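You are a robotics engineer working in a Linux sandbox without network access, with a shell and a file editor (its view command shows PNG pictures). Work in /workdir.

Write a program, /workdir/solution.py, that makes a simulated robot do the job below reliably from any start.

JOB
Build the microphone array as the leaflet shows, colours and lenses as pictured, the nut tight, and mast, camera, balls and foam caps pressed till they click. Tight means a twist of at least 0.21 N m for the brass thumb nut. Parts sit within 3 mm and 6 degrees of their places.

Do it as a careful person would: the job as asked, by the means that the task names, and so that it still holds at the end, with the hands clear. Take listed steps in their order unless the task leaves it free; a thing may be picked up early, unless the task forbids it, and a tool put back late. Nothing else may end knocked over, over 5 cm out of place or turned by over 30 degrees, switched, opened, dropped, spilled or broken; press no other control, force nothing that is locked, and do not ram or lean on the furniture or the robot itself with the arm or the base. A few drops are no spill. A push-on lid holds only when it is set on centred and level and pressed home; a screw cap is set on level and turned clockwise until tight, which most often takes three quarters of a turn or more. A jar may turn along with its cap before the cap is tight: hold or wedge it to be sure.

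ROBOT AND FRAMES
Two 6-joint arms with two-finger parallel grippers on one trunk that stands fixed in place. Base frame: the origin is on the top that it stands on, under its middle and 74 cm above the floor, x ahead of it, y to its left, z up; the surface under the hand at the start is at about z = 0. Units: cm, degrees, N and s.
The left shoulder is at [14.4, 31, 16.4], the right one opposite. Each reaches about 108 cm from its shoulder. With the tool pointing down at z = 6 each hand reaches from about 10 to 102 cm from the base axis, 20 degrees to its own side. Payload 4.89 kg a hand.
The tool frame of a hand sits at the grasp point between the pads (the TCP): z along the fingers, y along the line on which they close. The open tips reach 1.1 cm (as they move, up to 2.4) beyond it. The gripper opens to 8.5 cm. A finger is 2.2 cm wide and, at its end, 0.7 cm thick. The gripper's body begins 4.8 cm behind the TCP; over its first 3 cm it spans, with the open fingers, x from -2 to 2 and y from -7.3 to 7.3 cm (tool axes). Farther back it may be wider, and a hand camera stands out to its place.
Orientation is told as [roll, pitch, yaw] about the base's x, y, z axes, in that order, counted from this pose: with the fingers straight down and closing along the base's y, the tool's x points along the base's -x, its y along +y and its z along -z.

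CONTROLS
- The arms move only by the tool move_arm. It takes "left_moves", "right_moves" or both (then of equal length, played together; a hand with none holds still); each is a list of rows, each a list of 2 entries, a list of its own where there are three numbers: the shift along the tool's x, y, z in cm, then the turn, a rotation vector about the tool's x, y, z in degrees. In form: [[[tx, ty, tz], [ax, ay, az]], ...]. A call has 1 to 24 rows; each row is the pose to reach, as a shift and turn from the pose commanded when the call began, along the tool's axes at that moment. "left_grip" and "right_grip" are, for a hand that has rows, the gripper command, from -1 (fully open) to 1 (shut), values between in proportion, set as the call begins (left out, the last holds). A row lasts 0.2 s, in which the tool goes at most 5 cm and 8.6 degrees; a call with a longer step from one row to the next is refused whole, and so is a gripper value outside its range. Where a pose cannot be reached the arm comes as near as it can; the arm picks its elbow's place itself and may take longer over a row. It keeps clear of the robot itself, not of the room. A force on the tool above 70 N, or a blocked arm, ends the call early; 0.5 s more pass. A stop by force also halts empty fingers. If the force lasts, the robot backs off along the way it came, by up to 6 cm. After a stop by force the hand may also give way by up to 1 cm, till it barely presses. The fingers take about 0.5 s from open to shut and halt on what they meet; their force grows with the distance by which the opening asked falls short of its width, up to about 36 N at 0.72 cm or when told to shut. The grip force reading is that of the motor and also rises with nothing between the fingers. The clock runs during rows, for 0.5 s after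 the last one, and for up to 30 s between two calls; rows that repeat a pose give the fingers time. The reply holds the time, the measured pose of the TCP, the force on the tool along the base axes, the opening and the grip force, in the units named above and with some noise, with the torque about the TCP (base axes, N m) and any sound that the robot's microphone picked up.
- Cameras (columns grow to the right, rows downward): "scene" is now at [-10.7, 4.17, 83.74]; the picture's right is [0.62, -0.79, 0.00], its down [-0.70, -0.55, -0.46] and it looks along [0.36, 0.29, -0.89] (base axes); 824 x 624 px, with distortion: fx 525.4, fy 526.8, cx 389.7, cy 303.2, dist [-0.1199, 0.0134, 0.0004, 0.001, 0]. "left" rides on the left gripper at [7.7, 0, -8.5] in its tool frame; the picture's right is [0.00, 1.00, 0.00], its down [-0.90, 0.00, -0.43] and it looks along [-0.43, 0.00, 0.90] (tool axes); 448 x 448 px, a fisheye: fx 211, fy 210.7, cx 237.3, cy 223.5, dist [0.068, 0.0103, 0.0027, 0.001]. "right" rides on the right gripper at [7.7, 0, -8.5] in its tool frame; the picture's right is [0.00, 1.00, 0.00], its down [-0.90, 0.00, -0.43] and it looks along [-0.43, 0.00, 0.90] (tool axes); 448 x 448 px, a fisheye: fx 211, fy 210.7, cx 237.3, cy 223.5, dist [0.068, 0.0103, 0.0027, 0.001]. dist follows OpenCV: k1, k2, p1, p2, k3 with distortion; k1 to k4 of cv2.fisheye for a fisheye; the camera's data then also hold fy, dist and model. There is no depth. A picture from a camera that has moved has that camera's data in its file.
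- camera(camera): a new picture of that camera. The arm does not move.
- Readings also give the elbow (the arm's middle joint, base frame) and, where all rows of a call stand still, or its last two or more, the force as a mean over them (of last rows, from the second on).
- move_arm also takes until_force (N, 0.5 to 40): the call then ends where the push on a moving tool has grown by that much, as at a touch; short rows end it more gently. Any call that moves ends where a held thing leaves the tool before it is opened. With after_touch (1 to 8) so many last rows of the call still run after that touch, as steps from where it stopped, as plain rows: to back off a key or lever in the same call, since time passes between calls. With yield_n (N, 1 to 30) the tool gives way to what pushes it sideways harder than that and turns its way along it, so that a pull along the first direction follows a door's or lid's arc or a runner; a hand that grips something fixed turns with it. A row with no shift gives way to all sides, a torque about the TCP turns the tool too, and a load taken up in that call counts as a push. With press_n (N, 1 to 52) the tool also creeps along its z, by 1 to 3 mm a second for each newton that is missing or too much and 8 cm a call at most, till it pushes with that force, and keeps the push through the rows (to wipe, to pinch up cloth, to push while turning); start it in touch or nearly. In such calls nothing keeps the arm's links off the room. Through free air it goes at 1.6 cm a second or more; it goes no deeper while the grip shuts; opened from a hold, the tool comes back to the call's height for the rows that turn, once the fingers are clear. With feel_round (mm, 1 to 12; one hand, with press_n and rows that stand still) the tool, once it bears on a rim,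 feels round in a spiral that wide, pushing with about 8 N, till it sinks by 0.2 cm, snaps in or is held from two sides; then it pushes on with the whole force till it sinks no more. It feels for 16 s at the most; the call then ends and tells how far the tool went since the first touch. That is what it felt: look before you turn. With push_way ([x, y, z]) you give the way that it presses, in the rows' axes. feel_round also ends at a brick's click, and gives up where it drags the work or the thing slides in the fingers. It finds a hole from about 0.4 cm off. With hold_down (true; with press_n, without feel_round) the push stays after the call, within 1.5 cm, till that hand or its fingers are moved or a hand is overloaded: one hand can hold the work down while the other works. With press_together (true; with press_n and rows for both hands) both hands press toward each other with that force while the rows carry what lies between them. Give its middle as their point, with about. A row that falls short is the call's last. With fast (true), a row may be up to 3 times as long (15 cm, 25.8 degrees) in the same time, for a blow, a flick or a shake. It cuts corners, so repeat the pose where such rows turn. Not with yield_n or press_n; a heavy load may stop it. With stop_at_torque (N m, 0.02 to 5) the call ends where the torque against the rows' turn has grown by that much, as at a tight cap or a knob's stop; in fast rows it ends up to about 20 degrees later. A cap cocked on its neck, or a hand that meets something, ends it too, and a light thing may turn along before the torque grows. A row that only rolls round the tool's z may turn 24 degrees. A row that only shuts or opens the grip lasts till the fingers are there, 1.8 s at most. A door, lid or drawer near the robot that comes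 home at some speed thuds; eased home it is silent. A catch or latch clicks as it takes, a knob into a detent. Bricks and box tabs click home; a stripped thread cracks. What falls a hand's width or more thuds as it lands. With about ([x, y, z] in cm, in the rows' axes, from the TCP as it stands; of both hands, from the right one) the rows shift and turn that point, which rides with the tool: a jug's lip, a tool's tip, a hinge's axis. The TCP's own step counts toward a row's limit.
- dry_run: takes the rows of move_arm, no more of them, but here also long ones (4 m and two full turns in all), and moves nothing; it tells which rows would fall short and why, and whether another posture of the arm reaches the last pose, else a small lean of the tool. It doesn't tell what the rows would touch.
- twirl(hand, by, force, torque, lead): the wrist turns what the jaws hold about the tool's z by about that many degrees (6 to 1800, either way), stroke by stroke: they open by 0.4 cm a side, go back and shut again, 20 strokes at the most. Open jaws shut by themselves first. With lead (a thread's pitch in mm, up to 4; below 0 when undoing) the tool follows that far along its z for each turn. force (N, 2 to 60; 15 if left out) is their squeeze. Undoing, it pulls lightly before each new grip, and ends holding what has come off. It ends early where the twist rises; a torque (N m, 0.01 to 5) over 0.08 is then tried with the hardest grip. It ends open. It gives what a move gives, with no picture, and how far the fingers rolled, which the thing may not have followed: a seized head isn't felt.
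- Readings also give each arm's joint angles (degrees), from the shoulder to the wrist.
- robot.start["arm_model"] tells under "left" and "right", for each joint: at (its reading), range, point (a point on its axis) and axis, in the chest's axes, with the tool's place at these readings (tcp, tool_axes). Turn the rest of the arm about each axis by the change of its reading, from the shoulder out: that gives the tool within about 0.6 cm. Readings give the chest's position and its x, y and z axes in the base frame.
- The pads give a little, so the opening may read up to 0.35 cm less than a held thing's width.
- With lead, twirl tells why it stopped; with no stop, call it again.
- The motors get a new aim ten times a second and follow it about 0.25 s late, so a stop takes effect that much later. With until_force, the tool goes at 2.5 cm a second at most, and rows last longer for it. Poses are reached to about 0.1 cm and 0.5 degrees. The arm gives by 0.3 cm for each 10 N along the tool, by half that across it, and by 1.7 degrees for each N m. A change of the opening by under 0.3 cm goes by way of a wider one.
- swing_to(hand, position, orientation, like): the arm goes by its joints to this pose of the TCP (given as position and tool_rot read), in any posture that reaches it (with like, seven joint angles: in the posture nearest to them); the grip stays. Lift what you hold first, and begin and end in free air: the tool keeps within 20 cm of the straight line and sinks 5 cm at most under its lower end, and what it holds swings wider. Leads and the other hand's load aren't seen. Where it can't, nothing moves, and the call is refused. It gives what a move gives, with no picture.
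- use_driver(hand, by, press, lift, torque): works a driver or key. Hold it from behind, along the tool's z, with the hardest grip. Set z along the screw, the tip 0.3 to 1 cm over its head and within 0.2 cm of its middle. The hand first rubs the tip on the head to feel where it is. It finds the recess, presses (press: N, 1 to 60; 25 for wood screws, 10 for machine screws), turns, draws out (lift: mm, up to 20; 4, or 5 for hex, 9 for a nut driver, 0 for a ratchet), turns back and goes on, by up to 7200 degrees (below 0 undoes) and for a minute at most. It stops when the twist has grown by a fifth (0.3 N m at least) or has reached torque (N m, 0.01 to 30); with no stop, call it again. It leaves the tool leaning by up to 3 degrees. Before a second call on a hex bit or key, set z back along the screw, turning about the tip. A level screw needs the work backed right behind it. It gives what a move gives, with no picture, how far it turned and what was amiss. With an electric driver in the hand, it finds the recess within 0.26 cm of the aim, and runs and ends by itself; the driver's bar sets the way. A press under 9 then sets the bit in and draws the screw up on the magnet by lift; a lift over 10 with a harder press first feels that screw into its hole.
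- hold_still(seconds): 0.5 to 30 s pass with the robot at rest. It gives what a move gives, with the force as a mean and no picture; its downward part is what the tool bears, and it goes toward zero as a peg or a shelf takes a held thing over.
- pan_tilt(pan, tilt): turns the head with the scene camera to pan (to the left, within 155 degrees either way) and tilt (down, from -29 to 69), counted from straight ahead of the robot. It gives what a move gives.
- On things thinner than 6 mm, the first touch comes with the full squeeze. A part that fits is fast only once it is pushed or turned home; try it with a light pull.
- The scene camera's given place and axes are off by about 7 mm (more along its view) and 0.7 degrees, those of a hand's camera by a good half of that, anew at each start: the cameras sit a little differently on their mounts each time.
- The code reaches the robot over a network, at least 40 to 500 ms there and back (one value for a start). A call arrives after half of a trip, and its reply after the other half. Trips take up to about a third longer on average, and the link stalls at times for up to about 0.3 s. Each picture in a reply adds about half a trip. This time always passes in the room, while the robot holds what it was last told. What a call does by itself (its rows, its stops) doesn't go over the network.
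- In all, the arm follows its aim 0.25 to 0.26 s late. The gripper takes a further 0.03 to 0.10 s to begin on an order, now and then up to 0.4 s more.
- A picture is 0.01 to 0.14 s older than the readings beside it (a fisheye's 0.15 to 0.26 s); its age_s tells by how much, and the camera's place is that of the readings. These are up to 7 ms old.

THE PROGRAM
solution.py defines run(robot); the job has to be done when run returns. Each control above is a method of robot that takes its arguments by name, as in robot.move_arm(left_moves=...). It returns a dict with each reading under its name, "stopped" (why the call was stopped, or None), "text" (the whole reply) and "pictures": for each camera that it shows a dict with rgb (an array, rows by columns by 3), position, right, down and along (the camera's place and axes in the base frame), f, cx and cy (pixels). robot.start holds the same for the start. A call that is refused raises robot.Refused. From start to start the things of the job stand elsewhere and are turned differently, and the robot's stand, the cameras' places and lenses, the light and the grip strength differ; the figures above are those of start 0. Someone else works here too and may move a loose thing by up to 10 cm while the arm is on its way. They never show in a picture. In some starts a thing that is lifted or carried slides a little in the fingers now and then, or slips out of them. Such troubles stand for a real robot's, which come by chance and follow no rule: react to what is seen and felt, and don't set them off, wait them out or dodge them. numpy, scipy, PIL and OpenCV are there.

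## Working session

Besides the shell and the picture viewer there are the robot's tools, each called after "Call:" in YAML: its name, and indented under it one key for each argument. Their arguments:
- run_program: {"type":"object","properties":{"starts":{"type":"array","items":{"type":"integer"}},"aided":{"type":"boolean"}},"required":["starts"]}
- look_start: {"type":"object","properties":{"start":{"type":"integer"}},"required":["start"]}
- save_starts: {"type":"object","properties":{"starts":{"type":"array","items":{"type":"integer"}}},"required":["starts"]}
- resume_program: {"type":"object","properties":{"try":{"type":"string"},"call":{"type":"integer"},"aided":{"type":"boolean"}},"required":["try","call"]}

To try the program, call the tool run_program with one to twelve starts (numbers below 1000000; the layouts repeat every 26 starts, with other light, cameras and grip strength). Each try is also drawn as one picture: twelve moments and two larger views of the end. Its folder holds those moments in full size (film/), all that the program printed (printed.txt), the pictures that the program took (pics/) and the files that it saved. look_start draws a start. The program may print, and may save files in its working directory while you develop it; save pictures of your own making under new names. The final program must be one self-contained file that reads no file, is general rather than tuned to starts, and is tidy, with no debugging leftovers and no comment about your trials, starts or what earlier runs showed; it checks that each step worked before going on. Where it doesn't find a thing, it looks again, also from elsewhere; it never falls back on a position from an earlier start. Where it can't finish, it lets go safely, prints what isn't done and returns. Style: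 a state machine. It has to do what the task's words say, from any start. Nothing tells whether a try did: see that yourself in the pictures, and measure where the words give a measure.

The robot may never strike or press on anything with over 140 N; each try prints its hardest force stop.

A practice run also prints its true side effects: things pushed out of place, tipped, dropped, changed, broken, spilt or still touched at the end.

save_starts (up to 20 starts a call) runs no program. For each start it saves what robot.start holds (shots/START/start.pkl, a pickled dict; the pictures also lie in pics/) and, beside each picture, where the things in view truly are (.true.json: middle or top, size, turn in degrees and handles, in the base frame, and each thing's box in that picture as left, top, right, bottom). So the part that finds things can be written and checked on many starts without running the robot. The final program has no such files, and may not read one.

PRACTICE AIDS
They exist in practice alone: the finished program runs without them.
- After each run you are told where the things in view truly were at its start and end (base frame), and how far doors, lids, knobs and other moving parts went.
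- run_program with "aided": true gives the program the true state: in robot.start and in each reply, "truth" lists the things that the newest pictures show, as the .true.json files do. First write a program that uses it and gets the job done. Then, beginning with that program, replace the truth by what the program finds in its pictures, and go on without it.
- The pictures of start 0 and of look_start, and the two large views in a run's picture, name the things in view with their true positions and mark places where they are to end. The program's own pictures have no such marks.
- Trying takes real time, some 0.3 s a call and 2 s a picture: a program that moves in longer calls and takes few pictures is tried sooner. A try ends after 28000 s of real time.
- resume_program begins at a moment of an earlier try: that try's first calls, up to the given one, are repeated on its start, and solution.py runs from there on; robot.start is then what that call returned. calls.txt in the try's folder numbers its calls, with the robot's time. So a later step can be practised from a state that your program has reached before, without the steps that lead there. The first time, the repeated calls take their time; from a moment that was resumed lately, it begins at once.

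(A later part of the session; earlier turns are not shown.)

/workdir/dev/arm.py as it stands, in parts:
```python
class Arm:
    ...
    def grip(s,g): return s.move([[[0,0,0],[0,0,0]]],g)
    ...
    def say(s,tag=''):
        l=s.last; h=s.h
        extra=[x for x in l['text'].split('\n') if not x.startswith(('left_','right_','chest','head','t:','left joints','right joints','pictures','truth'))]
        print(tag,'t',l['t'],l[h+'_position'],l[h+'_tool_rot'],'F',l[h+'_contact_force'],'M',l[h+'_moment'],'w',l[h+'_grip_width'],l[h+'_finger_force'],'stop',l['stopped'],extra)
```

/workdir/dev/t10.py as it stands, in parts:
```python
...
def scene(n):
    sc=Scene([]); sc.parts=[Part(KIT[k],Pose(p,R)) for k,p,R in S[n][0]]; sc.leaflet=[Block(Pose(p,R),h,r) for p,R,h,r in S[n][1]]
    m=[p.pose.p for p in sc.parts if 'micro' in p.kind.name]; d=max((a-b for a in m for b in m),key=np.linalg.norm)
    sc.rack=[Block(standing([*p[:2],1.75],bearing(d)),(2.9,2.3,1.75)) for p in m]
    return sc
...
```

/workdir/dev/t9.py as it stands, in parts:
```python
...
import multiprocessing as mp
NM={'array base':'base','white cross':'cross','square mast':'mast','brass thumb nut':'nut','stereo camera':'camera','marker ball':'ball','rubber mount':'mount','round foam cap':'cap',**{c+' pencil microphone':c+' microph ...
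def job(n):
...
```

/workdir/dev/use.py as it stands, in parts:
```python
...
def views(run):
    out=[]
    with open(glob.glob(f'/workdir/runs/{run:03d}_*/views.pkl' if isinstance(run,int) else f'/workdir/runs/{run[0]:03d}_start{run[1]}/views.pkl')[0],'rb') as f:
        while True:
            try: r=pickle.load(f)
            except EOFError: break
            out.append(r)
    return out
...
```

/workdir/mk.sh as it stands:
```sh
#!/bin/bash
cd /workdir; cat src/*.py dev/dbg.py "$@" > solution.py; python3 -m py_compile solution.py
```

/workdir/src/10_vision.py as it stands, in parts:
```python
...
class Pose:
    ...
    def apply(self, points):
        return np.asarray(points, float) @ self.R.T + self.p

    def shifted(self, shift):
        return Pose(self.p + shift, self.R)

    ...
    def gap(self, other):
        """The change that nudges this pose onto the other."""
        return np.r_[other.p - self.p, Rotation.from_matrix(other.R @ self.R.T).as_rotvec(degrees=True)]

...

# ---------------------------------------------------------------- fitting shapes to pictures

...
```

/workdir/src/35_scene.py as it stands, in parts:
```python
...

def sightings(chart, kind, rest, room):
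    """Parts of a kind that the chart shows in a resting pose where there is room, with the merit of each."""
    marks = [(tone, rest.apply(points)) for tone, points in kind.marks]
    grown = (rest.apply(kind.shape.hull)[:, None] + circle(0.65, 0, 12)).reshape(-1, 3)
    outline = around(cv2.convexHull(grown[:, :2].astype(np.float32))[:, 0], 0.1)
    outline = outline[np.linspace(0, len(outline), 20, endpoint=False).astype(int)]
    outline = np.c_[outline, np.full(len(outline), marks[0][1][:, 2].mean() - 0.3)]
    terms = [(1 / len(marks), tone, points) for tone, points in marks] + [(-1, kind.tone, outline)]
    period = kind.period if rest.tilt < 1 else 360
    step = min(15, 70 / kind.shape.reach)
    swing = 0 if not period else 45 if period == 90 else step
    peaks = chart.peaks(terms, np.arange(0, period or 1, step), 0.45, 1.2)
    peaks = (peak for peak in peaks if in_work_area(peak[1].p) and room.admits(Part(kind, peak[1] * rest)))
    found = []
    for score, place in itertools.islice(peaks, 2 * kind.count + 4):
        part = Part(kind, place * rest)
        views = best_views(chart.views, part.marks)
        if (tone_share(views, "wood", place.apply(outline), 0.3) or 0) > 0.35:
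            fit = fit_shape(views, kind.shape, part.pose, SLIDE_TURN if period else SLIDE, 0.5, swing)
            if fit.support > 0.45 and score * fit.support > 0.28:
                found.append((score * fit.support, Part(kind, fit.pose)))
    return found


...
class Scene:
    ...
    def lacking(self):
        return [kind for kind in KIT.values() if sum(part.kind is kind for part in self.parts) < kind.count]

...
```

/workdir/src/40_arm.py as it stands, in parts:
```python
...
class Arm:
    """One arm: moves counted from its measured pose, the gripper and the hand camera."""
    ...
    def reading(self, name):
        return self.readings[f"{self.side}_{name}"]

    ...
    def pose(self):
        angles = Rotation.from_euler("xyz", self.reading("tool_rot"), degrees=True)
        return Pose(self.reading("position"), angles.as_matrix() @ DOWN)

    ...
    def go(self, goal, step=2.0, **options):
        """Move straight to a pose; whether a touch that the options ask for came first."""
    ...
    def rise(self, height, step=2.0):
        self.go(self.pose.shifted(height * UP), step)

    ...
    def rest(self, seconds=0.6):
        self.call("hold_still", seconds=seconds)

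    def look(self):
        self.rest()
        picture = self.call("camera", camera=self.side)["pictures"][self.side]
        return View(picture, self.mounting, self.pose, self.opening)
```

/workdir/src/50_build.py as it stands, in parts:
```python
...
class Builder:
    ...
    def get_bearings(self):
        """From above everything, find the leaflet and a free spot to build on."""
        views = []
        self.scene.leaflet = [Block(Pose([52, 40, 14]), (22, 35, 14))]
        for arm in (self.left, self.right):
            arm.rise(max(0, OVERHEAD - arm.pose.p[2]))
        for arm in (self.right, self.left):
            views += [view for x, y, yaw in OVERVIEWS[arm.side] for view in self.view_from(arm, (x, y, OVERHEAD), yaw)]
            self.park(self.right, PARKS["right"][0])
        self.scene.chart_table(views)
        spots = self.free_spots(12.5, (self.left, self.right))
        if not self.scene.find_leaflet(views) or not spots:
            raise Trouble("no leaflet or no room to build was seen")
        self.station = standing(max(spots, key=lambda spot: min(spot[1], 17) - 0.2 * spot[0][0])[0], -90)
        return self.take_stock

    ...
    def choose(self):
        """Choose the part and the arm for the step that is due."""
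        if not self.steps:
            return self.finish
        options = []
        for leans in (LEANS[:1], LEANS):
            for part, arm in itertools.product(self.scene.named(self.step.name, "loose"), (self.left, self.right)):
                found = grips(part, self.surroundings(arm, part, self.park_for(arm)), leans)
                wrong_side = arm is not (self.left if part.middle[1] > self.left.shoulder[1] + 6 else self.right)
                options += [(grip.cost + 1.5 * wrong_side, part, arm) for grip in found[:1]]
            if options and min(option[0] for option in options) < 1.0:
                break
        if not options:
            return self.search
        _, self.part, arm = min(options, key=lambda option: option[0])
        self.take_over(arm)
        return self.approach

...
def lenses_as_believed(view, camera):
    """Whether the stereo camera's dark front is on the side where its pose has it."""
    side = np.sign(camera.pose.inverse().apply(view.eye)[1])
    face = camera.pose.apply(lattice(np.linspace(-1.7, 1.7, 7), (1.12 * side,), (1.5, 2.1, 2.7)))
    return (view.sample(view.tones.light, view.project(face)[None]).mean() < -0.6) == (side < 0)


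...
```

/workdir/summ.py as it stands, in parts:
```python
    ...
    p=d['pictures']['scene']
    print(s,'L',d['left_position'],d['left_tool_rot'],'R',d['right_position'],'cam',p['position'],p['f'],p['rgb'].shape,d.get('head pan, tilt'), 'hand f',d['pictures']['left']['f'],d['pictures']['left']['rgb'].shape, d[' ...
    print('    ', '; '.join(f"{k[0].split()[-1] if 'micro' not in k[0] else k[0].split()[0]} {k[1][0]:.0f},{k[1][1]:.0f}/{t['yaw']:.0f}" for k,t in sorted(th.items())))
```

View /workdir/dev/leaf1.png

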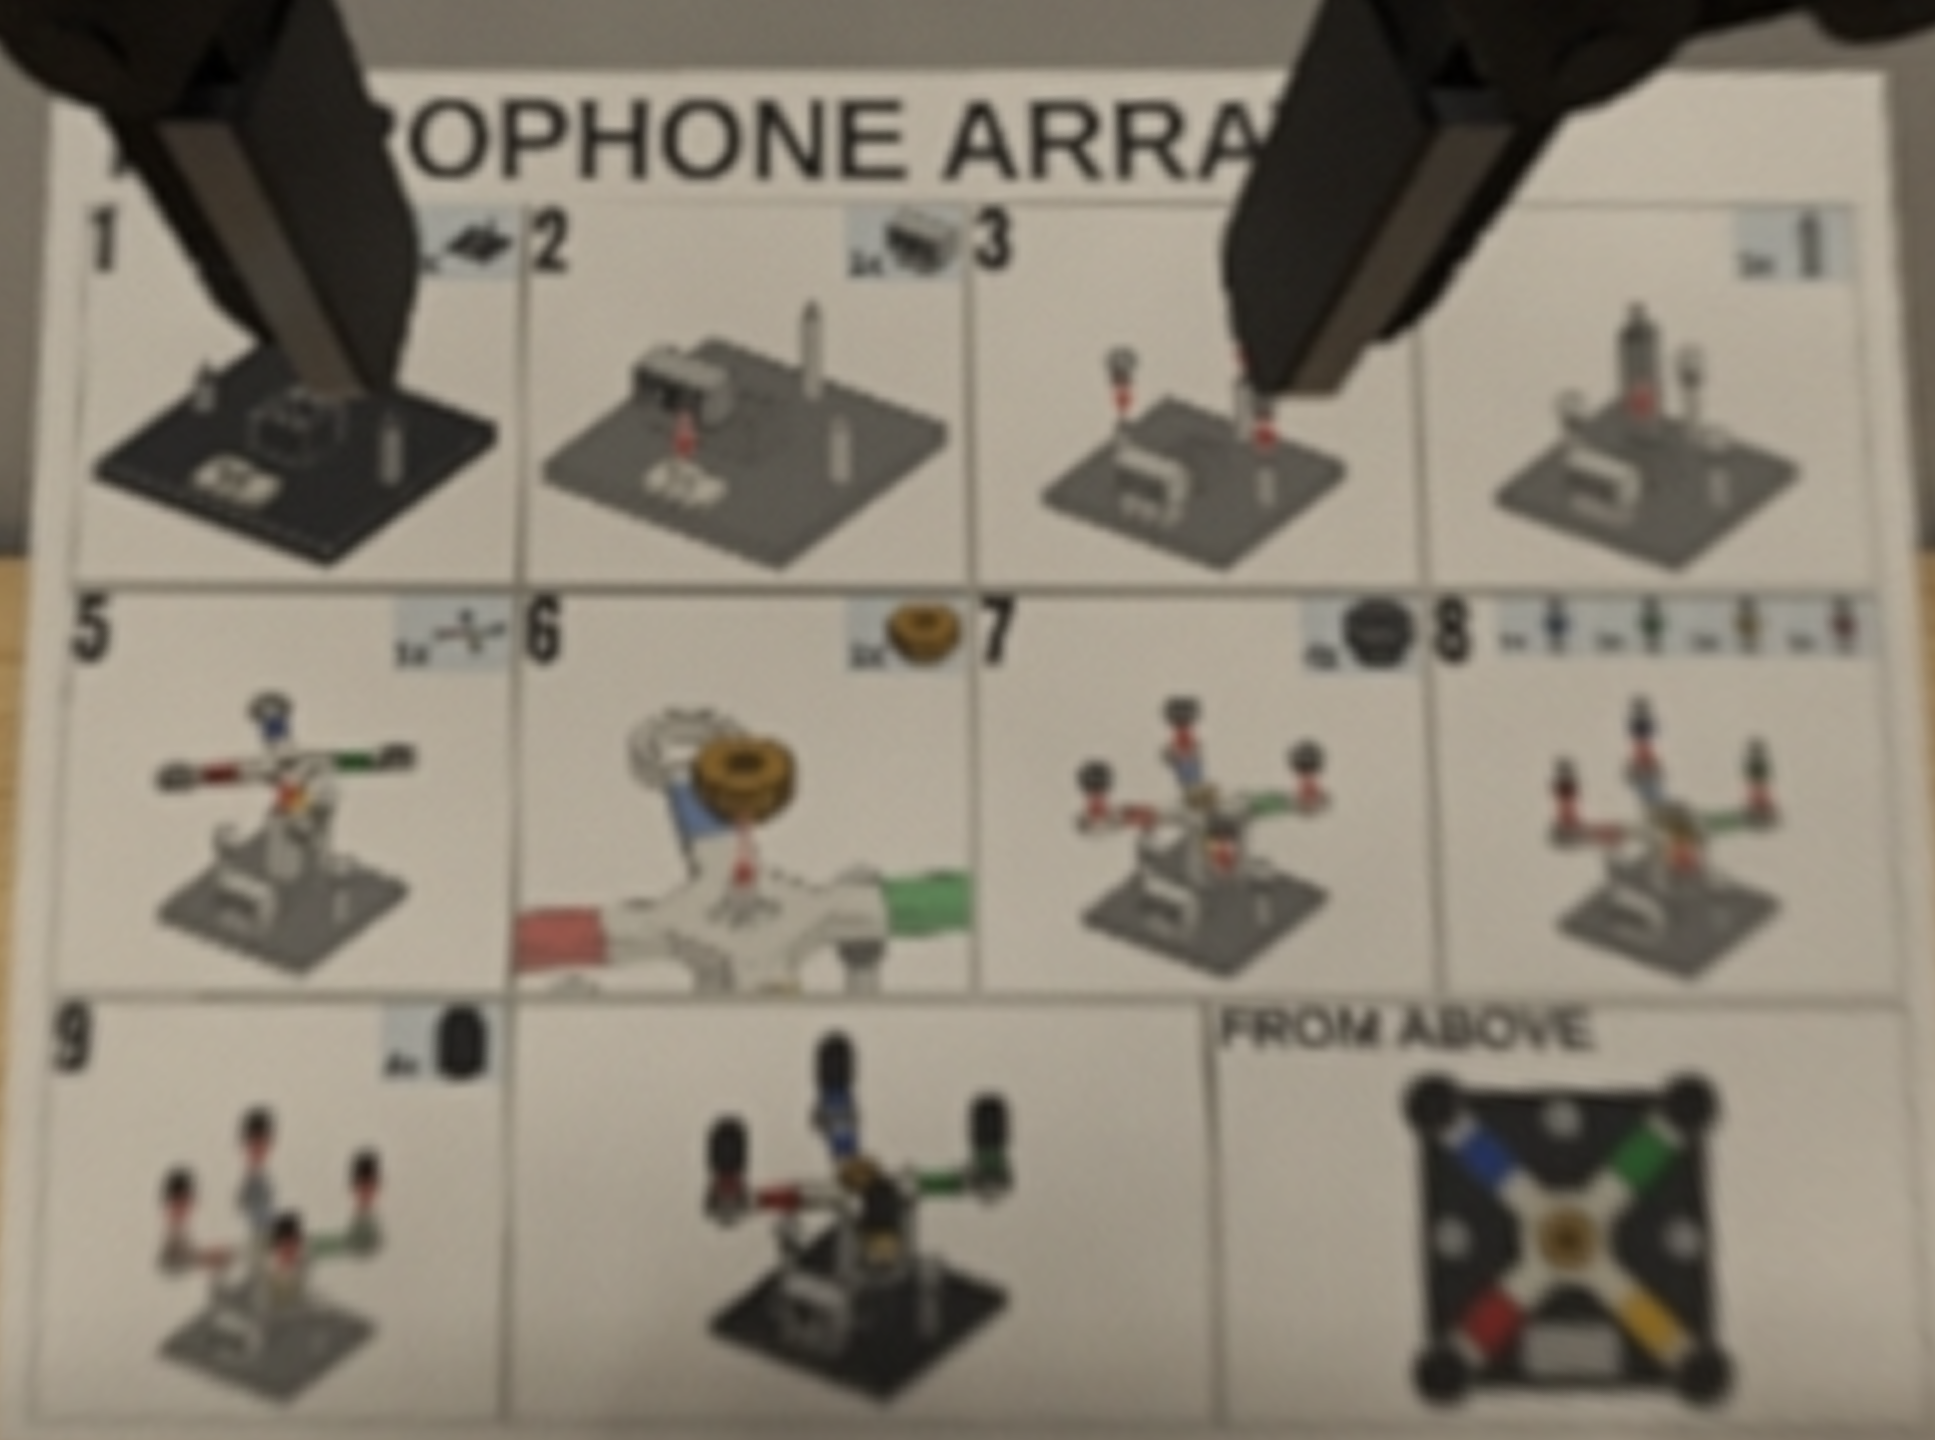

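```bash
cd /workdir && cp dev/dbg.py dev/dbg_old.py && cat > dev/dbg.py <<'EOF'


import pickle, time, traceback
np.set_printoptions(precision=2,suppress=True,linewidth=200)
_N=[0,0]; _B=[None]
def L(*a):
    with open('log.txt','a') as f: print(*a,file=f)
def ps(p): return f"{p.p} y{p.yaw:.1f} t{p.tilt:.1f}"
_TN={'base':'array base','cross':'white cross','camera':'stereo camera'}
def _truth(arm,part,pose):
    T=[t for t in arm.readings.get('truth') or [] if all(w in t['name'] for w in part.kind.name.split())]
    if not T: return ''
    m=pose.apply(part.kind.shape.middle); t=min(T,key=lambda t:np.linalg.norm(np.array(t['centre'])-m))
    return f"true-believed {np.array(t['centre'])-m} yaw {t['yaw']} tilt {t['tilt']}"
_look=Arm.look
def _look2(self):
    v=_look(self); b=_B[0]
    rec=dict(side=self.side,pic=v.picture,mount=self.mounting.copy(),tool=(v.tool.p,v.tool.R),opening=v.opening,t=self.readings['t'],truth=self.readings.get('truth'),state=getattr(b,'_state',None))
    if b is not None:
        rec['parts']=[(p.kind.name,p.pose.p,p.pose.R,p.state) for p in b.scene.parts]
        rec['part']=b.scene.parts.index(b.part) if b.part in b.scene.parts else None
        rec['hold']=(b.hold.p,b.hold.R) if b.hold else None
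        rec['step']=b.steps[0].name if b.steps else None
    v.n=_N[0]; _N[0]+=1
    rec['pic']=dict(rec['pic']); rec['pic']['rgb']=cv2.imencode('.jpg',np.ascontiguousarray(rec['pic']['rgb']),[1,97,cv2.IMWRITE_JPEG_SAMPLING_FACTOR,cv2.IMWRITE_JPEG_SAMPLING_FACTOR_444])[1]
    with open('views.pkl','ab') as f: pickle.dump(rec,f)
    if b is not None and b.part is not None:
        L(f'      view {v.n}', _truth(self,b.part,self.pose*b.hold if b.hold and b.arm is self else b.part.pose))
    return v
Arm.look=_look2
_call=Arm.call
def _call2(self,control,**kw):
    _N[1]+=1
    try: r=_call(self,control,**kw)
    except Exception as e:
        L('      REFUSED',control,e); raise
    if control!='camera':
        h=self.side; l=self.readings
        extra=[x for x in r['text'].split('\n') if x and not x.startswith(('left_','right_','chest','head','t:','left joints','right joints','pictures','truth'))]
        o={k:(len(v) if k.endswith('moves') else v) for k,v in kw.items()}
        L(f"        c{_N[1]} {control[:4]} {o} t{l['t']}",l[h+'_position'],l[h+'_tool_rot'],'F',l[h+'_contact_force'],'w',l[h+'_grip_width'],l[h+'_finger_force'],extra or '')
    return r
Arm.call=_call2
_fit=fit_shape
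def fit_shape(views,shape,pose,free,*a,**k):
    f=_fit(views,shape,pose,free,*a,**k)
    import sys
    if sys._getframe(1).f_code.co_name!='sightings':
        nm=[k for k,v in globals().items() if v is shape]
        L(f"      fit {nm[0] if nm else ''} {free} sup {f.support:.2f} n{f.count} change {pose.gap(f.pose)}")
    return f
_cal=calibrate
def calibrate(v,m):
    r=_cal(v,m); L('      calib',len(v),r); return r
def _wrap(name):
    f=getattr(Builder,name)
    def g(self):
        _B[0]=self; self._state=name; t=time.process_time()
        L(f"{name} [{self.steps[0].name if self.steps else ''}] {self.arm.side} t{self.arm.readings['t']} c{_N[1]}")
        try: r=f(self)
        except Exception as e:
            L('   !!!',repr(e))
            if not isinstance(e,(Trouble,self.robot.Refused)): L(traceback.format_exc())
            raise
        finally:
            dt=time.process_time()-t
            if dt>2: L(f'      cpu {dt:.1f}')
        if name=='take_stock':
            L('      station',self.station.p,'lacking',[k.name for k in self.scene.lacking()])
        if name=='approach' and self.grip: L('      grip',ps(self.grip.tool),'cost %.2f'%self.grip.cost,'open',self.grip.opening,'relay',self.relay,'part',ps(self.part.pose))
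        return r
    g.__name__=name; setattr(Builder,name,g)
import re as _re, inspect as _in
for _n,_f in list(vars(Builder).items()):
    if _in.isfunction(_f) and _f.__code__.co_argcount==1 and _n in 'get_bearings take_stock choose search approach sight take carry set_down aim insert tighten release next_step recover finish inspect find_work press_home retake put_back verify check'.split(): _wrap(_n)
EOF
./mk.sh && echo ok
```

```text
ok
```

Call:
run_program:
  starts: [0]
  aided: true

```text
start 0: the program ran to its end; ended at 206 s after 153 calls; force stops 0; side effects: none; picture: runs/023_start0/film.png
truly, at the start (base frame, cm): array base middle [24.4, 39.7, 3.4], turned -71.0 degrees; white cross middle [26.6, 60.1, 0.4], turned 0.0 degrees; rubber mount middle [24.9, 24.9, 0.9], turned -94.0 degrees; red pencil microphone middle [31.7, 15.1, 3.7], turned -94.0 degrees; rubber mount middle [14.1, 19.1, 0.9], turned -76.0 degrees; yellow pencil microphone middle [32.4, 25.5, 3.7], turned -94.0 degrees; rubber mount middle [25.5, 17.6, 0.9], turned -100.0 degrees; green pencil microphone middle [31.3, 9.9, 3.7], turned -94.0 degrees; rubber mount middle [24.4, 9.4, 0.9], turned -83.0 degrees; blue pencil microphone middle [32.0, 20.3, 3.7], turned -94.0 degrees; square mast middle [21.1, 75.5, 5.3], turned -101.0 degrees; brass thumb nut middle [16.0, 74.3, 0.8], turned -106.0 degrees; stereo camera middle [38.3, 70.4, 1.7], turned -81.0 degrees; round foam cap middle [8.8, 28.8, 1.9], turned -72.0 degrees; round foam cap middle [15.4, 24.5, 1.9], turned -73.0 degrees; round foam cap middle [6.6, 22.5, 1.9], turned -65.0 degrees
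truly, at the end (base frame, cm): array base middle [25.9, 37.7, 3.4], turned -75.0 degrees; white cross middle [26.6, 60.1, 0.4], turned 0.0 degrees; rubber mount middle [24.9, 24.9, 0.9], turned -94.0 degrees; red pencil microphone middle [31.7, 15.1, 3.7], turned -94.0 degrees; rubber mount middle [14.1, 19.1, 0.9], turned -76.0 degrees; yellow pencil microphone middle [32.4, 25.5, 3.7], turned -94.0 degrees; rubber mount middle [25.5, 17.6, 0.9], turned -100.0 degrees; green pencil microphone middle [31.3, 9.9, 3.7], turned -94.0 degrees; rubber mount middle [24.4, 9.4, 0.9], turned -83.0 degrees; blue pencil microphone middle [32.0, 20.3, 3.7], turned -94.0 degrees; square mast middle [21.1, 75.5, 5.3], turned -101.0 degrees; brass thumb nut middle [16.0, 74.3, 0.8], turned -106.0 degrees; round foam cap middle [8.8, 28.8, 1.9], turned -72.0 degrees; round foam cap middle [15.4, 24.5, 1.9], turned -73.0 degrees; round foam cap middle [6.6, 22.5, 1.9], turned -65.0 degrees; round foam cap middle [22.9, 3.4, 1.9], turned -51.0 degrees
carry: the right arm stopped short: stopped in row 4 (right hand): the held thing left the tool; the commanded pose is now the measured one
Not done: base, camera, ball, ball, ball, mast, cross, nut, mount, mount, mount, mount, red microphone, yellow microphone, green microphone, blue microphone, cap, cap, cap, cap
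```

```bash
cd /workdir && grep -v "^        c" runs/023_start0/log.txt | cut -c1-200; tail -32 runs/023_start0/log.txt | cut -c1-260
```

```text
get_bearings [base] right t0.0 c0
take_stock [base] right t27.8 c18
      calib 4 (array([ 0.42, -0.01, -0.07, -0.5 , -0.34,  0.28]), 0.01011124584931679)
      calib 4 (array([-0.43, -0.12, -0.04, -0.38, -0.1 ,  0.24]), 0.009131911337136811)
      cpu 10.4
      station [53.33 -2.69  0.  ] lacking []
choose [base] right t138.6 c91
approach [base] right t138.6 c91
      grip [26.69 40.4   2.67] y-71.7 t180.0 cost 0.07 open 8.5 relay False part [24.37 39.63  0.  ] y-71.7 t0.0
sight [base] right t148.1 c92
      view 26 true-believed [0.03 0.07 0.07] yaw -71.0 tilt 0
      fit BASE (0, 1, 5) sup 0.67 n620 change [-0.07 -0.03  0.    0.    0.    0.11]
take [base] right t149.2 c94
      view 27 true-believed [0.11 0.1  0.07] yaw -71.0 tilt 0
      fit BASE (0, 1, 5) sup 0.59 n487 change [ 0.07 -0.02  0.    0.    0.   -0.11]
carry [base] right t163.1 c104
   !!! Trouble('the right arm stopped short: stopped in row 4 (right hand): the held thing left the tool; the commanded pose is now the measured one')
recover [base] right t168.8 c107
finish [base] right t168.8 c107
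sight [base] right t148.1 c92
        c93 hold {'seconds': 0.6} t149.2 [26.76, 40.5, 10.37] [-0.2, 0.2, -71.8] F [0.9, -0.2, -0.4] w 8.52 0.2 
      view 26 true-believed [0.03 0.07 0.07] yaw -71.0 tilt 0
      fit BASE (0, 1, 5) sup 0.67 n620 change [-0.07 -0.03  0.    0.    0.    0.11]
take [base] right t149.2 c94
        c95 move {'right_moves': 3} t150.6 [26.59, 40.38, 10.35] [0.5, -0.1, -71.8] F [-0.3, 0.4, -1.0] w 8.52 0.0 
        c96 move {'right_moves': 3} t151.8 [26.67, 40.3, 10.37] [-0.2, 0.2, -71.3] F [0.4, 0.7, 1.0] w 8.52 0.1 
        c97 move {'right_moves': 3} t152.9 [26.62, 40.39, 10.34] [0.0, -0.3, -71.3] F [-0.1, -1.2, 0.7] w 8.52 0.0 
        c98 move {'until_force': 6, 'right_moves': 16} t156.7 [26.57, 40.39, 2.94] [-0.2, 0.2, -71.8] F [-0.2, 0.3, 0.7] w 8.52 0.0 
        c99 move {'right_moves': 3} t157.8 [26.59, 40.37, 2.62] [0.0, -0.2, -71.8] F [-0.1, 0.4, 0.3] w 8.52 0.0 
        c100 move {'right_moves': 3} t159.0 [26.58, 40.38, 2.67] [0.5, -0.1, -71.3] F [0.7, 0.9, -0.4] w 8.52 0.1 
        c101 move {'right_moves': 3} t160.2 [26.68, 40.32, 2.67] [-0.2, 0.3, -71.8] F [-0.4, -0.6, 0.3] w 8.52 0.1 
        c102 move {'right_moves': 1, 'right_grip': 1.0} t161.9 [26.73, 40.35, 2.69] [-0.2, 0.0, -71.7] F [2.8, -1.9, 0.2] w 8.11 35.8 
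        c103 hold {'seconds': 0.6} t163.1 [26.73, 40.35, 2.68] [-0.2, 0.0, -71.7] F [0.5, -3.1, 1.0] w 8.11 35.6 
      view 27 true-believed [0.11 0.1  0.07] yaw -71.0 tilt 0
      fit BASE (0, 1, 5) sup 0.59 n487 change [ 0.07 -0.02  0.    0.    0.   -0.11]
carry [base] right t163.1 c104
        c105 move {'right_moves': 8} t165.4 [26.64, 40.38, 4.6] [-0.1, 0.4, -71.8] F [0.0, 0.1, -20.1] w 8.11 35.1 
        c106 move {'right_moves': 6} t167.6 [26.81, 40.46, 12.19] [-0.1, 0.4, -72.1] F [3.2, 1.5, -21.1] w 8.14 36.0 
        c107 move {'right_moves': 21} t168.8 [26.3, 37.99, 13.24] [-0.7, 1.0, -71.7] F [-0.9, 0.3, 0.0] w 3.1 0.1 ['stopped in row 4 (right hand): the held thing left the tool; the commanded pose is now the measured one']
   !!! Trouble('the right arm stopped short: stopped in row 4 (right hand): the held thing left the tool; the commanded pose is now the measured one')
recover [base] right t168.8 c107
finish [base] right t168.8 c107
        c108 move {'right_moves': 18} t173.3 [28.0, 10.51, 16.07] [-0.9, 0.7, -65.7] F [0.4, 0.2, 0.2] w 0.02 28.9 
        c109 move {'right_moves': 18} t177.4 [27.19, -15.63, 21.52] [-0.3, 0.8, -54.8] F [-0.2, 0.6, 0.8] w 0.02 28.8 
        c110 move {'right_moves': 18} t181.6 [39.61, -36.55, 35.46] [-0.3, 0.6, -26.0] F [0.1, -0.8, 0.2] w 0.02 29.3 
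        c111 move {'right_moves': 18} t185.8 [29.94, -54.92, 48.0] [0.0, -0.2, -0.2] F [0.8, -0.6, -0.2] w 0.02 28.9 
        c112 move {'left_moves': 14} t189.3 [28.93, 13.66, 53.6] [0.1, 0.2, -39.0] F [-0.5, -0.9, -0.8] w 8.53 0.0 
        c113 move {'left_moves': 13} t192.4 [40.47, 25.96, 44.41] [-0.4, -0.1, -25.4] F [0.5, -1.0, 0.4] w 8.53 0.0 
        c114 move {'left_moves': 20} t197.1 [43.79, 55.96, 45.81] [-0.2, -0.2, 30.8] F [-0.6, 0.3, 0.3] w 8.53 0.0 
        c115 move {'left_moves': 19} t201.6 [26.09, 79.56, 46.94] [-0.2, -0.2, 82.3] F [1.1, -0.2, 0.2] w 8.53 0.2 
        c116 move {'left_moves': 19} t206.0 [-2.04, 85.92, 48.02] [-0.2, -0.1, 130.0] F [0.5, -0.5, -0.1] w 8.53 0.0 
```

View /workdir/runs/023_start0/film.png

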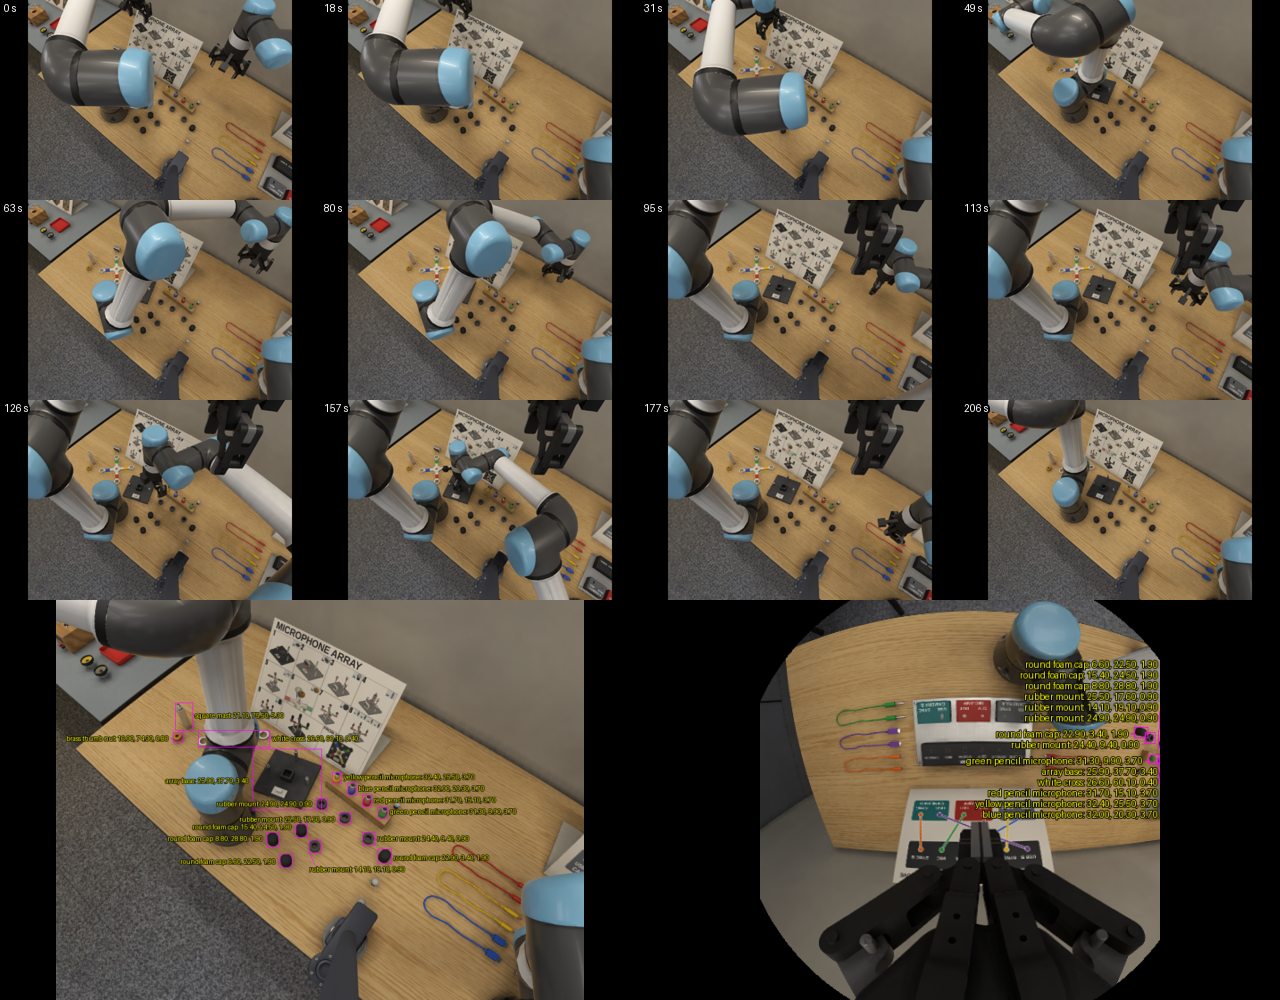

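```bash
cd /workdir && tail -22 runs/023_start0/calls.txt | cut -c1-150; for r in 017_start11 017_start8 018_start11 019_start11 022_start11; do echo $r; tail -12 runs/$r/printed.txt | cut -c1-200; done; cat dev/e15.py
```

```text
132 159.0 s move_arm
133 160.2 s move_arm
134 161.9 s move_arm
135 163.1 s hold_still
136 163.1 s camera
137 165.4 s move_arm
138 165.8 s dry_run
139 167.6 s move_arm
140 168.8 s move_arm
141 169.0 s dry_run
142 173.3 s move_arm
143 177.4 s move_arm
144 181.6 s move_arm
145 185.8 s move_arm
146 185.8 s dry_run
147 185.9 s dry_run
148 189.3 s move_arm
149 192.4 s move_arm
150 192.5 s dry_run
151 197.1 s move_arm
152 201.6 s move_arm
153 206.0 s move_arm
017_start11
[0] grip t 40.2 [22.47, 37.83, 7.62] [-0.3, -0.1, -0.1] F [1.0, -0.9, -0.3] M [-0.01, -0.04, 0.01] w 0.02 15.5 []
[0] lift t 45.0 [22.51, 37.92, 9.6] [-0.3, -0.1, -0.1] F [0.0, -0.3, -0.1] M [0.06, -0.01, 0.0] w 0.02 15.0 []
017_start8
[0] grip t 40.2 [24.04, 39.24, 3.92] [0.1, 0.0, 11.8] F [-0.6, 4.6, 0.4] M [-0.05, -0.13, 0.0] w 3.22 25.1 []
[0] lift t 44.5 [24.11, 39.2, 5.78] [-0.1, 0.1, 11.8] F [0.0, 0.0, -20.4] M [0.02, 0.01, -0.02] w 3.22 24.4 []
018_start11
right hand would fall short: row 1 (row 1: the arm would meet the other arm; short by 4.2 cm and 0.0 degrees; no clear posture reaches the last pose from here; it does with the tool turned by [0.0, 15
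[0]  t 46.5 [22.62, 37.89, 3.77] [0.2, 0.0, -179.8] F [0.8, -0.4, -0.9] M [0.01, -0.01, 0.02] w 4.71 0.0 []
[0] grip t 49.5 [22.61, 37.84, 3.78] [0.4, 0.0, -179.8] F [-1.3, -2.2, 0.4] M [-0.36, 0.06, 0.02] w 3.23 20.8 []
[0] lift t 54.0 [22.44, 37.77, 5.76] [0.3, 0.1, -179.8] F [0.5, 0.4, -20.3] M [-0.02, -0.05, 0.02] w 3.23 20.5 []
[0]  t 56.1 [22.59, 37.91, 15.17] [-0.2, 0.1, -179.8] F [-0.3, 0.7, 0.8] M [-0.01, 0.0, -0.03] w 0.01 14.9 ['stopped in row 6 (right hand): the held thing left the tool; the commanded pose is now the 
[0] carried t 62.8 [48.78, -15.02, 15.19] [0.1, 0.1, 179.7] F [0.0, 0.8, 0.2] M [0.01, -0.01, 0.02] w 0.01 15.0 []
[0]  t 66.2 [48.72, -14.95, 6.2] [0.1, 0.1, 179.7] F [0.2, 0.2, -0.5] M [0.0, 0.03, 0.03] w 0.01 15.1 []
[0]  t 69.3 [48.73, -14.96, 4.28] [0.1, 0.1, 179.7] F [0.2, 0.1, 0.7] M [0.04, -0.02, 0.02] w 0.01 15.6 []
019_start11
4.68 2.5 | 4.67 5.0 | 4.67 5.1 | 4.66 10.6 | 4.66 12.0 | 4.65 15.3 | 4.64 15.8 | 4.64 19.7 | 4.49 18.9 | 4.37 16.7 | 4.3 17.8 | 4.19 17.8 | 4.12 18.6 | 3.97 18.4 | 3.92 18.7 | 3.78 19.1 | 
4.85 -20.9 3.22     TRUTH array base [22.5, 37.8, 4.5] -90.0 0 [1.1, 7.8]
4.85 -20.7 3.22     TRUTH array base [22.5, 37.8, 4.5] -90.0 0 [1.1, 7.8]
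4.85 -21.6 3.22     TRUTH array base [22.5, 37.8, 4.5] -90.0 0 [1.1, 7.8]
4.85 -19.7 3.22     TRUTH array base [22.5, 37.8, 4.5] -90.0 0 [1.1, 7.8]
up 0.5 10.83 -0.5 0.0     TRUTH array base [23.5, 38.0, 3.4] -91.0 0 [0.0, 6.7]
022_start11
wide cmd 8 grip 21.1 8.11 -> 20.7 8.11 F [  0.4   0.1 -21.4] [-0.49, -0.02, 0.01] [22.44 35.23  3.27]     TRUTH array base [22.4, 37.7, 3.7] -90.0 2 [0.1, 7.3]
wide cmd 0.5 grip 16.6 8.11 -> 16.3 8.11 F [  0.7   0.8 -21.2] [-0.5, -0.01, 0.0] [22.48 35.36  3.28]     TRUTH array base [22.5, 37.8, 3.8] -90.0 2 [0.1, 7.5]
wide cmd 0.4 grip 13.0 8.14 -> 12.5 8.14 F [ -0.2  -1.2 -17.9] [-0.25, -0.01, -0.09] [22.45 35.39  3.34]     TRUTH array base [22.5, 37.8, 3.5] -90.0 1 [0.0, 7.1]
wide cmd 0.3 grip 10.2 8.1 -> 10.9 8.1 F [ -1.7  -3.1 -10. ] [0.01, 0.06, -0.03] [22.62 35.3   3.65]     TRUTH array base [22.5, 37.7, 3.4] -90.0 0 [0.0, 6.7]
wide cmd 0.2 grip 6.2 8.1 -> 6.2 8.1 F [ 0.6 -1.1  1.2] [0.13, 0.05, 0.01] [22.49 35.29  3.44]     TRUTH array base [22.5, 37.7, 3.4] -90.0 0 [0.0, 6.7]
[5] plain t 161.0 [22.49, 37.76, 3.72] [0.0, -0.1, 180.0] F [0.0, -0.5, 1.2] M [0.0, 0.0, -0.04] w 4.45 0.0 []
plain cmd 8 grip 20.6 3.26 -> 20.6 3.26 F [  0.2   0.  -20.8] [0.03, -0.01, 0.02] [22.43 37.78  5.  ]     TRUTH array base [22.4, 37.8, 4.5] -90.0 0 [1.1, 8.0]
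plain cmd 0.5 grip 20.9 3.25 -> 20.4 3.25 F [ -0.4  -0.5 -20.9] [-0.01, -0.06, -0.02] [22.58 37.75  5.07]     TRUTH array base [22.4, 37.7, 4.7] -90.0 0 [1.3, 8.1]
[7] diag t 222.7 [22.47, 37.83, 3.56] [0.2, -0.3, 135.0] F [-0.5, 0.4, -0.3] M [0.0, 0.01, -0.01] w 5.71 0.0 []
diag cmd 8 grip 21.2 4.59 -> 20.5 4.59 F [ -1.2  -1.7 -18.8] [-0.01, 0.01, 0.0] [22.5  37.83  4.21]     TRUTH array base [22.5, 37.8, 3.4] -90.0 0 [0.0, 6.7]
diag cmd 0.5 grip 21.1 4.61 -> 20.9 4.61 F [  0.6   0.3 -14.5] [-0.08, 0.08, -0.02] [22.45 37.78  4.43]     TRUTH array base [22.5, 37.8, 3.4] -90.0 0 [0.0, 6.7]
diag cmd 0.4 grip 16.2 4.6 -> 16.3 4.6 F [ -1.3   0.7 -16.1] [0.01, 0.04, 0.04] [22.36 37.74  4.39]     TRUTH array base [22.4, 37.7, 3.4] -90.0 0 [0.0, 6.7]
def run(robot):
    rd=dict(robot.start); print('arm_model' in rd); rd['arm_model']={'left':{'point':[[6,42,0]]},'right':{'point':[[6,-42,0]]}}; L,R=Arm(robot,'left',rd),Arm(robot,'right',rd)
    def test(name,p,yaw,w,cmds):
        hop(R,*p,14,yaw); R.set_opening(min(8.5,w+1.2))
        g=pointing_down([*p,1.4+tip_reach(w)],yaw); R.align(g.shifted([0,0,5])); R.go(g,0.7,until_force=8); R.align(g); say(R,name)
        for c in cmds:
            R.set_opening(max(0,w-c)); R.rest(); f=R.reading('finger_force'); w0=R.opening
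            R.shift([0,0,1.3],0.15); R.rest(2); print(name,'cmd',c,'grip',f,w0,'->',R.reading('finger_force'),R.opening,'F',R.force,R.reading('moment'),R.pose.p,end=' '); R.look(); truth(R,'base')
            R.shift([0,0,-(R.pose.p[2]-g.p[2])],0.15,until_force=30) if R.force[2]<-19.5 else None
            R.set_opening(min(8.5,w+1.2)); R.align(g)
        R.shift([0,0,8],1)
    test('wide',(22.5,37.8-2.45),180,8.1,(8,0.5,0.4,0.3,0.2))
    test('plain',(22.5,37.8),180,3.2,(8,0.5))
    test('diag',(22.5,37.8),135,4.5,(8,0.5,0.4))
```

```bash
cd /workdir && cat > dev/e16.py <<'EOF'
def run(robot):
    rd=dict(robot.start); R=Arm(robot,'right',rd)
    def st(tag):
        R.look(); t=[t for t in rd.get('truth') if 'base' in t['name']]
        print(tag,rd['t'],R.pose.p,'F',R.force,'M',R.reading('moment'),R.opening,R.reading('finger_force'),[(x['centre'],x['yaw'],x['tilt'],x['foot_top_z']) for x in t])
    try:
        R.rise(1.5,0.3); st('lift')
        R.rest(10); st('rest')
        for step in (0.3,0.8,1.6):
            for d in ([0,-1.6,0],[0,1.6,0],[0,-1.6,0],[0,1.6,0]): R.go(R.pose.shifted(np.array(d)),step)
            st('side %s'%step)
        for step in (0.3,0.8,1.6):
            R.rise(8,step); st('up %s'%step); R.rise(-8,step); st('down %s'%step)
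    except Trouble as e: print(e); st('end')
EOF
./mk.sh dev/e16.py
```

```text
(no output)
```

Call:
resume_program:
  try: "023_start0"
  call: 136
  aided: true

```text
start 0: the program ran to its end; ended at 203 s after 27 calls; force stops 0; side effects: none; picture: runs/024_start0/film.png
truly, at the start (base frame, cm): array base middle [24.4, 39.7, 3.4], turned -71.0 degrees; white cross middle [26.6, 60.1, 0.4], turned 0.0 degrees; rubber mount middle [24.9, 24.9, 0.9], turned -94.0 degrees; red pencil microphone middle [31.7, 15.1, 3.7], turned -94.0 degrees; rubber mount middle [14.1, 19.1, 0.9], turned -76.0 degrees; yellow pencil microphone middle [32.4, 25.5, 3.7], turned -94.0 degrees; rubber mount middle [25.5, 17.6, 0.9], turned -100.0 degrees; green pencil microphone middle [31.3, 9.9, 3.7], turned -94.0 degrees; rubber mount middle [24.4, 9.4, 0.9], turned -83.0 degrees; blue pencil microphone middle [32.0, 20.3, 3.7], turned -94.0 degrees; square mast middle [21.1, 75.5, 5.3], turned -101.0 degrees; brass thumb nut middle [16.0, 74.3, 0.8], turned -106.0 degrees; stereo camera middle [38.3, 70.4, 1.7], turned -81.0 degrees; round foam cap middle [8.8, 28.8, 1.9], turned -72.0 degrees; round foam cap middle [15.4, 24.5, 1.9], turned -73.0 degrees; round foam cap middle [6.6, 22.5, 1.9], turned -65.0 degrees
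truly, at the end (base frame, cm): array base middle [25.5, 38.4, 3.4], turned -61.0 degrees; white cross middle [26.6, 60.1, 0.4], turned 0.0 degrees; rubber mount middle [24.9, 24.9, 0.9], turned -94.0 degrees; red pencil microphone middle [31.7, 15.1, 3.7], turned -94.0 degrees; rubber mount middle [14.1, 19.1, 0.9], turned -76.0 degrees; yellow pencil microphone middle [32.4, 25.5, 3.7], turned -94.0 degrees; rubber mount middle [25.5, 17.6, 0.9], turned -100.0 degrees; green pencil microphone middle [31.3, 9.9, 3.7], turned -94.0 degrees; rubber mount middle [24.4, 9.4, 0.9], turned -83.0 degrees; blue pencil microphone middle [32.0, 20.3, 3.7], turned -94.0 degrees; square mast middle [21.1, 75.5, 5.3], turned -101.0 degrees; brass thumb nut middle [16.0, 74.3, 0.8], turned -106.0 degrees; stereo camera middle [38.3, 70.4, 1.7], turned -81.0 degrees; round foam cap middle [8.8, 28.8, 1.9], turned -72.0 degrees; round foam cap middle [15.4, 24.5, 1.9], turned -73.0 degrees; round foam cap middle [6.6, 22.5, 1.9], turned -65.0 degrees
lift 163.9 [26.61 40.4   4.13] F [  0.5   0.5 -21. ] M [0.15, -0.48, -0.03] 8.11 35.5 [([24.3, 39.7, 4.8], -72.0, 1, [1.3, 8.2])]
rest 175.9 [26.61 40.4   4.14] F [ -0.4   0.3 -21.5] M [0.15, -0.47, 0.02] 8.11 35.8 [([24.3, 39.6, 4.8], -72.0, 1, [1.3, 8.2])]
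side 0.3 185.0 [26.68 40.4   4.22] F [ -0.3  -0.5 -20.6] M [0.16, -0.47, 0.03] 8.11 35.9 [([24.3, 39.6, 4.8], -72.0, 1, [1.4, 8.3])]
side 0.8 191.3 [26.71 40.4   4.18] F [ -0.1   0.  -20.4] M [0.16, -0.45, 0.03] 8.11 35.3 [([24.4, 39.6, 4.8], -72.0, 1, [1.3, 8.3])]
side 1.6 196.3 [26.63 40.42  4.14] F [  0.4  -0.8 -19.7] M [0.17, -0.46, -0.04] 8.11 35.5 [([24.3, 39.7, 4.8], -72.0, 1, [1.3, 8.2])]
the right arm stopped short: stopped in row 24 (right hand): the held thing left the tool; the commanded pose is now the measured one
end 203.0 [26.68 40.49 11.96] F [-0.1  0.2 -0.4] M [0.0, -0.03, -0.02] 0.02 29.1 [([25.5, 38.4, 3.4], -61.0, 0, [0.0, 6.7])]
```

```bash
cd /workdir && grep -l "left the tool" runs/*/printed.txt; cat dev/e5.py | head -40; head -30 runs/009_start0/printed.txt | cut -c1-220; tail -8 runs/017_start8/printed.txt | cut -c1-200; cat dev/e14.py; cat dev/e13.py
```

```text
runs/007_start0/printed.txt
runs/018_start11/printed.txt
runs/023_start0/printed.txt
runs/024_start0/printed.txt
def run(robot):
    L=Arm(robot,'left'); A=Arm(robot,'right')
    log=[]
    def snap(A,tag):
        A.last=robot.hold_still(seconds=0.7)
        p=A.pic(); log.append((tag,A.h,p,A.pose(),A.last[A.h+'_grip_width'])); pickle.dump(log,open('log.pkl','wb'))
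    Y=lambda y:rpy2R([0,0,y])
    def view(A,tag,c,pitch,yaw,dist,up=6):
        R=rpy2R([0,pitch,yaw]); al=R@np.array([-0.43,0,0.903])
        if pitch==0: al=np.array([0,0,-1.])
        cam=np.array(c)-dist*al
        p=cam-R@np.array([7.7,0,-8.5])
        p0,Rr=A.pose(); zz=max(p0[2],p[2],15)
        A.goto([p0[0],p0[1],zz],Rr)
        A.goto([p[0],p[1],zz],R)
        r=A.goto(p,R); snap(A,tag)
    R_=A
    view(R_,'mount',[24.4,9.4,0.9],0,90,17)
    view(R_,'mount',[24.4,9.4,1.5],-35,120,15)
    view(R_,'mount',[24.4,9.4,1.5],-10,60,14)
    view(R_,'cap',[22.9,3.4,2],-45,90,14)
    view(R_,'cap',[22.9,3.4,2],-20,150,13)
    view(R_,'cap',[22.9,3.4,2],0,90,14)
    view(R_,'ball',[15.7,1.7,1.5],-40,110,13.5)
    view(R_,'ball',[37.4,8.4,1.5],-40,110,13.5)
    view(R_,'ball',[37.4,8.4,1.5],0,150,13)
    view(R_,'mic',[31.3,9.9,5],-45,120,14)
    view(R_,'mic',[31.3,9.9,5],-30,180,14)
    view(R_,'mic',[31.3,9.9,5],0,90,13)
    R_.goto([35,0,25],rpy2R([0,0,90]))
    L.goto([30,68,24],Y(0))
    view(L,'cam',[38.3,70.4,2],-40,10,14)
    view(L,'cam',[38.3,70.4,2],-40,-70,14)
    view(L,'cam',[38.3,70.4,2],-15,-40,14)
    view(L,'cam',[38.3,70.4,2],0,0,14)
    view(L,'cross',[26.6,60.1,0.8],0,0,14)
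    view(L,'cross',[26.6,60.1,0.8],-25,-90,19)
    view(L,'mast',[21.1,75.5,8],-35,-50,15)
    view(L,'mast',[21.1,75.5,8],-30,0,15)
    view(L,'mast',[21.1,75.5,9],0,60,13)
[0] grip t 40.2 [24.04, 39.24, 3.92] [0.1, 0.0, 11.8] F [-0.6, 4.6, 0.4] M [-0.05, -0.13, 0.0] w 3.22 25.1 []
[0] lift t 44.5 [24.11, 39.2, 5.78] [-0.1, 0.1, 11.8] F [0.0, 0.0, -20.4] M [0.02, 0.01, -0.02] w 3.22 24.4 []
def run(robot):
    rd=dict(robot.start); rd['arm_model']={'left':{'point':[[6,42,0]]},'right':{'point':[[6,-42,0]]}}; L,R=Arm(robot,'left',rd),Arm(robot,'right',rd)
    R.shift([0,0,0.9]); R.set_opening(0); R.rest()
    for i in range(16):
        R.play([[[0,0,0.12],[0,0,0]]]*4); print(R.pose.p[2],R.force[2],end=' | ')
    R.set_opening(4.7); R.align(pointing_down([22.5,37.8,3.7],180)); R.set_opening(0); R.rest(); print()
    R.shift([0,0,1.2],0.2)
    for i in range(4):
        R.rest(5); R.look(); print(R.pose.p[2],R.force[2],R.opening,end=' '); truth(R,'base')
    for st in (0.5,1,2,3):
        R.shift([0,0,6],st); print('up',st,R.pose.p[2],R.force[2],R.opening,end=' ');  R.look(); truth(R,'base')
        if R.opening<1: break
        R.shift([0,0,-6],st); print('down',st,R.pose.p[2],R.force[2],R.opening,end=' ');  R.look(); truth(R,'base')
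        if R.opening<1: break
def run(robot):
    rd=dict(robot.start); L,R=Arm(robot,'left',rd),Arm(robot,'right',rd)
    b=[t for t in rd['truth'] if t['name']=='array base'][0]
    L.shift([0,0,36-L.pose.p[2]],4); hop(R,30,-55,48,0)
    hop(L,34,45,36,0); hop(L,34,5,45,-30); hop(L,12,8,64,-55)
    hop(R,34,0,22,0); hop(R,*b['centre'][:2],16,b['yaw']+90); R.set_opening(4.7)
    print(robot.dry_run(right_moves=[R.row(pointing_down([*b['centre'][:2],3.8],b['yaw']+90))])['text'])
    hop(R,*b['centre'][:2],16,b['yaw']+270)
    g=pointing_down([*b['centre'][:2],3.8],b['yaw']+270); R.align(g.shifted([0,0,5])); R.go(g,1.0,until_force=8); say(R); R.set_opening(0); R.rest(); say(R,'grip')
    R.shift([0,0,2],0.5); R.rest(2); say(R,'lift'); R.shift([0,0,9],2); say(R); hop(R,49,-15,14.8,180); R.rest(); say(R,'carried');  R.shift([0,0,-9],2); R.rest(); say(R); R.shift([0,0,-2],0.5); R.rest(); say(R); R.set_opening(5); R.shift([0,0,8])
```

```bash
cd /workdir && ls runs/024_start0/film runs/024_start0/pics | head -40; cat runs/024_start0/log.txt | tail -6 | cut -c1-250
```

```text
runs/024_start0/film:
00_0s.png
01_18s.png
02_31s.png
03_49s.png
04_63s.png
05_80s.png
06_94s.png
07_111s.png
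08_124s.png
09_155s.png
10_175s.png
11_203s.png

runs/024_start0/pics:
160_right.json
160_right.png
164_right.json
164_right.png
168_right.json
168_right.png
175_right.json
175_right.png
181_right.json
181_right.png
188_right.json
188_right.png
191_right.json
191_right.png
        c20 move {'right_moves': 2} t193.3 [26.66, 40.39, 4.18] [-0.3, 0.1, -71.8] F [0.0, -0.1, -21.6] w 8.11 35.8 
        c21 move {'right_moves': 2} t194.2 [26.66, 38.81, 4.19] [-0.3, 0.1, -71.8] F [-0.4, 0.1, -21.5] w 8.11 35.9 
        c22 move {'right_moves': 2} t195.2 [26.61, 40.44, 4.15] [-0.2, 0.1, -71.8] F [0.1, -0.1, -20.8] w 8.11 35.8 
        c23 hold {'seconds': 0.6} t196.3 [26.63, 40.42, 4.14] [-0.3, 0.1, -71.8] F [0.4, -0.8, -19.7] w 8.11 35.5 
        c25 move {'right_moves': 24} t201.9 [26.66, 40.54, 12.07] [0.5, 1.0, -71.6] F [-1.0, -0.1, -0.7] w 0.02 28.8 ['stopped in row 24 (right hand): the held thing left the tool; the commanded pose is now the measured one']
        c26 hold {'seconds': 0.6} t203.0 [26.68, 40.49, 11.96] [0.4, 0.9, -71.7] F [-0.1, 0.2, -0.4] w 0.02 29.1 
```

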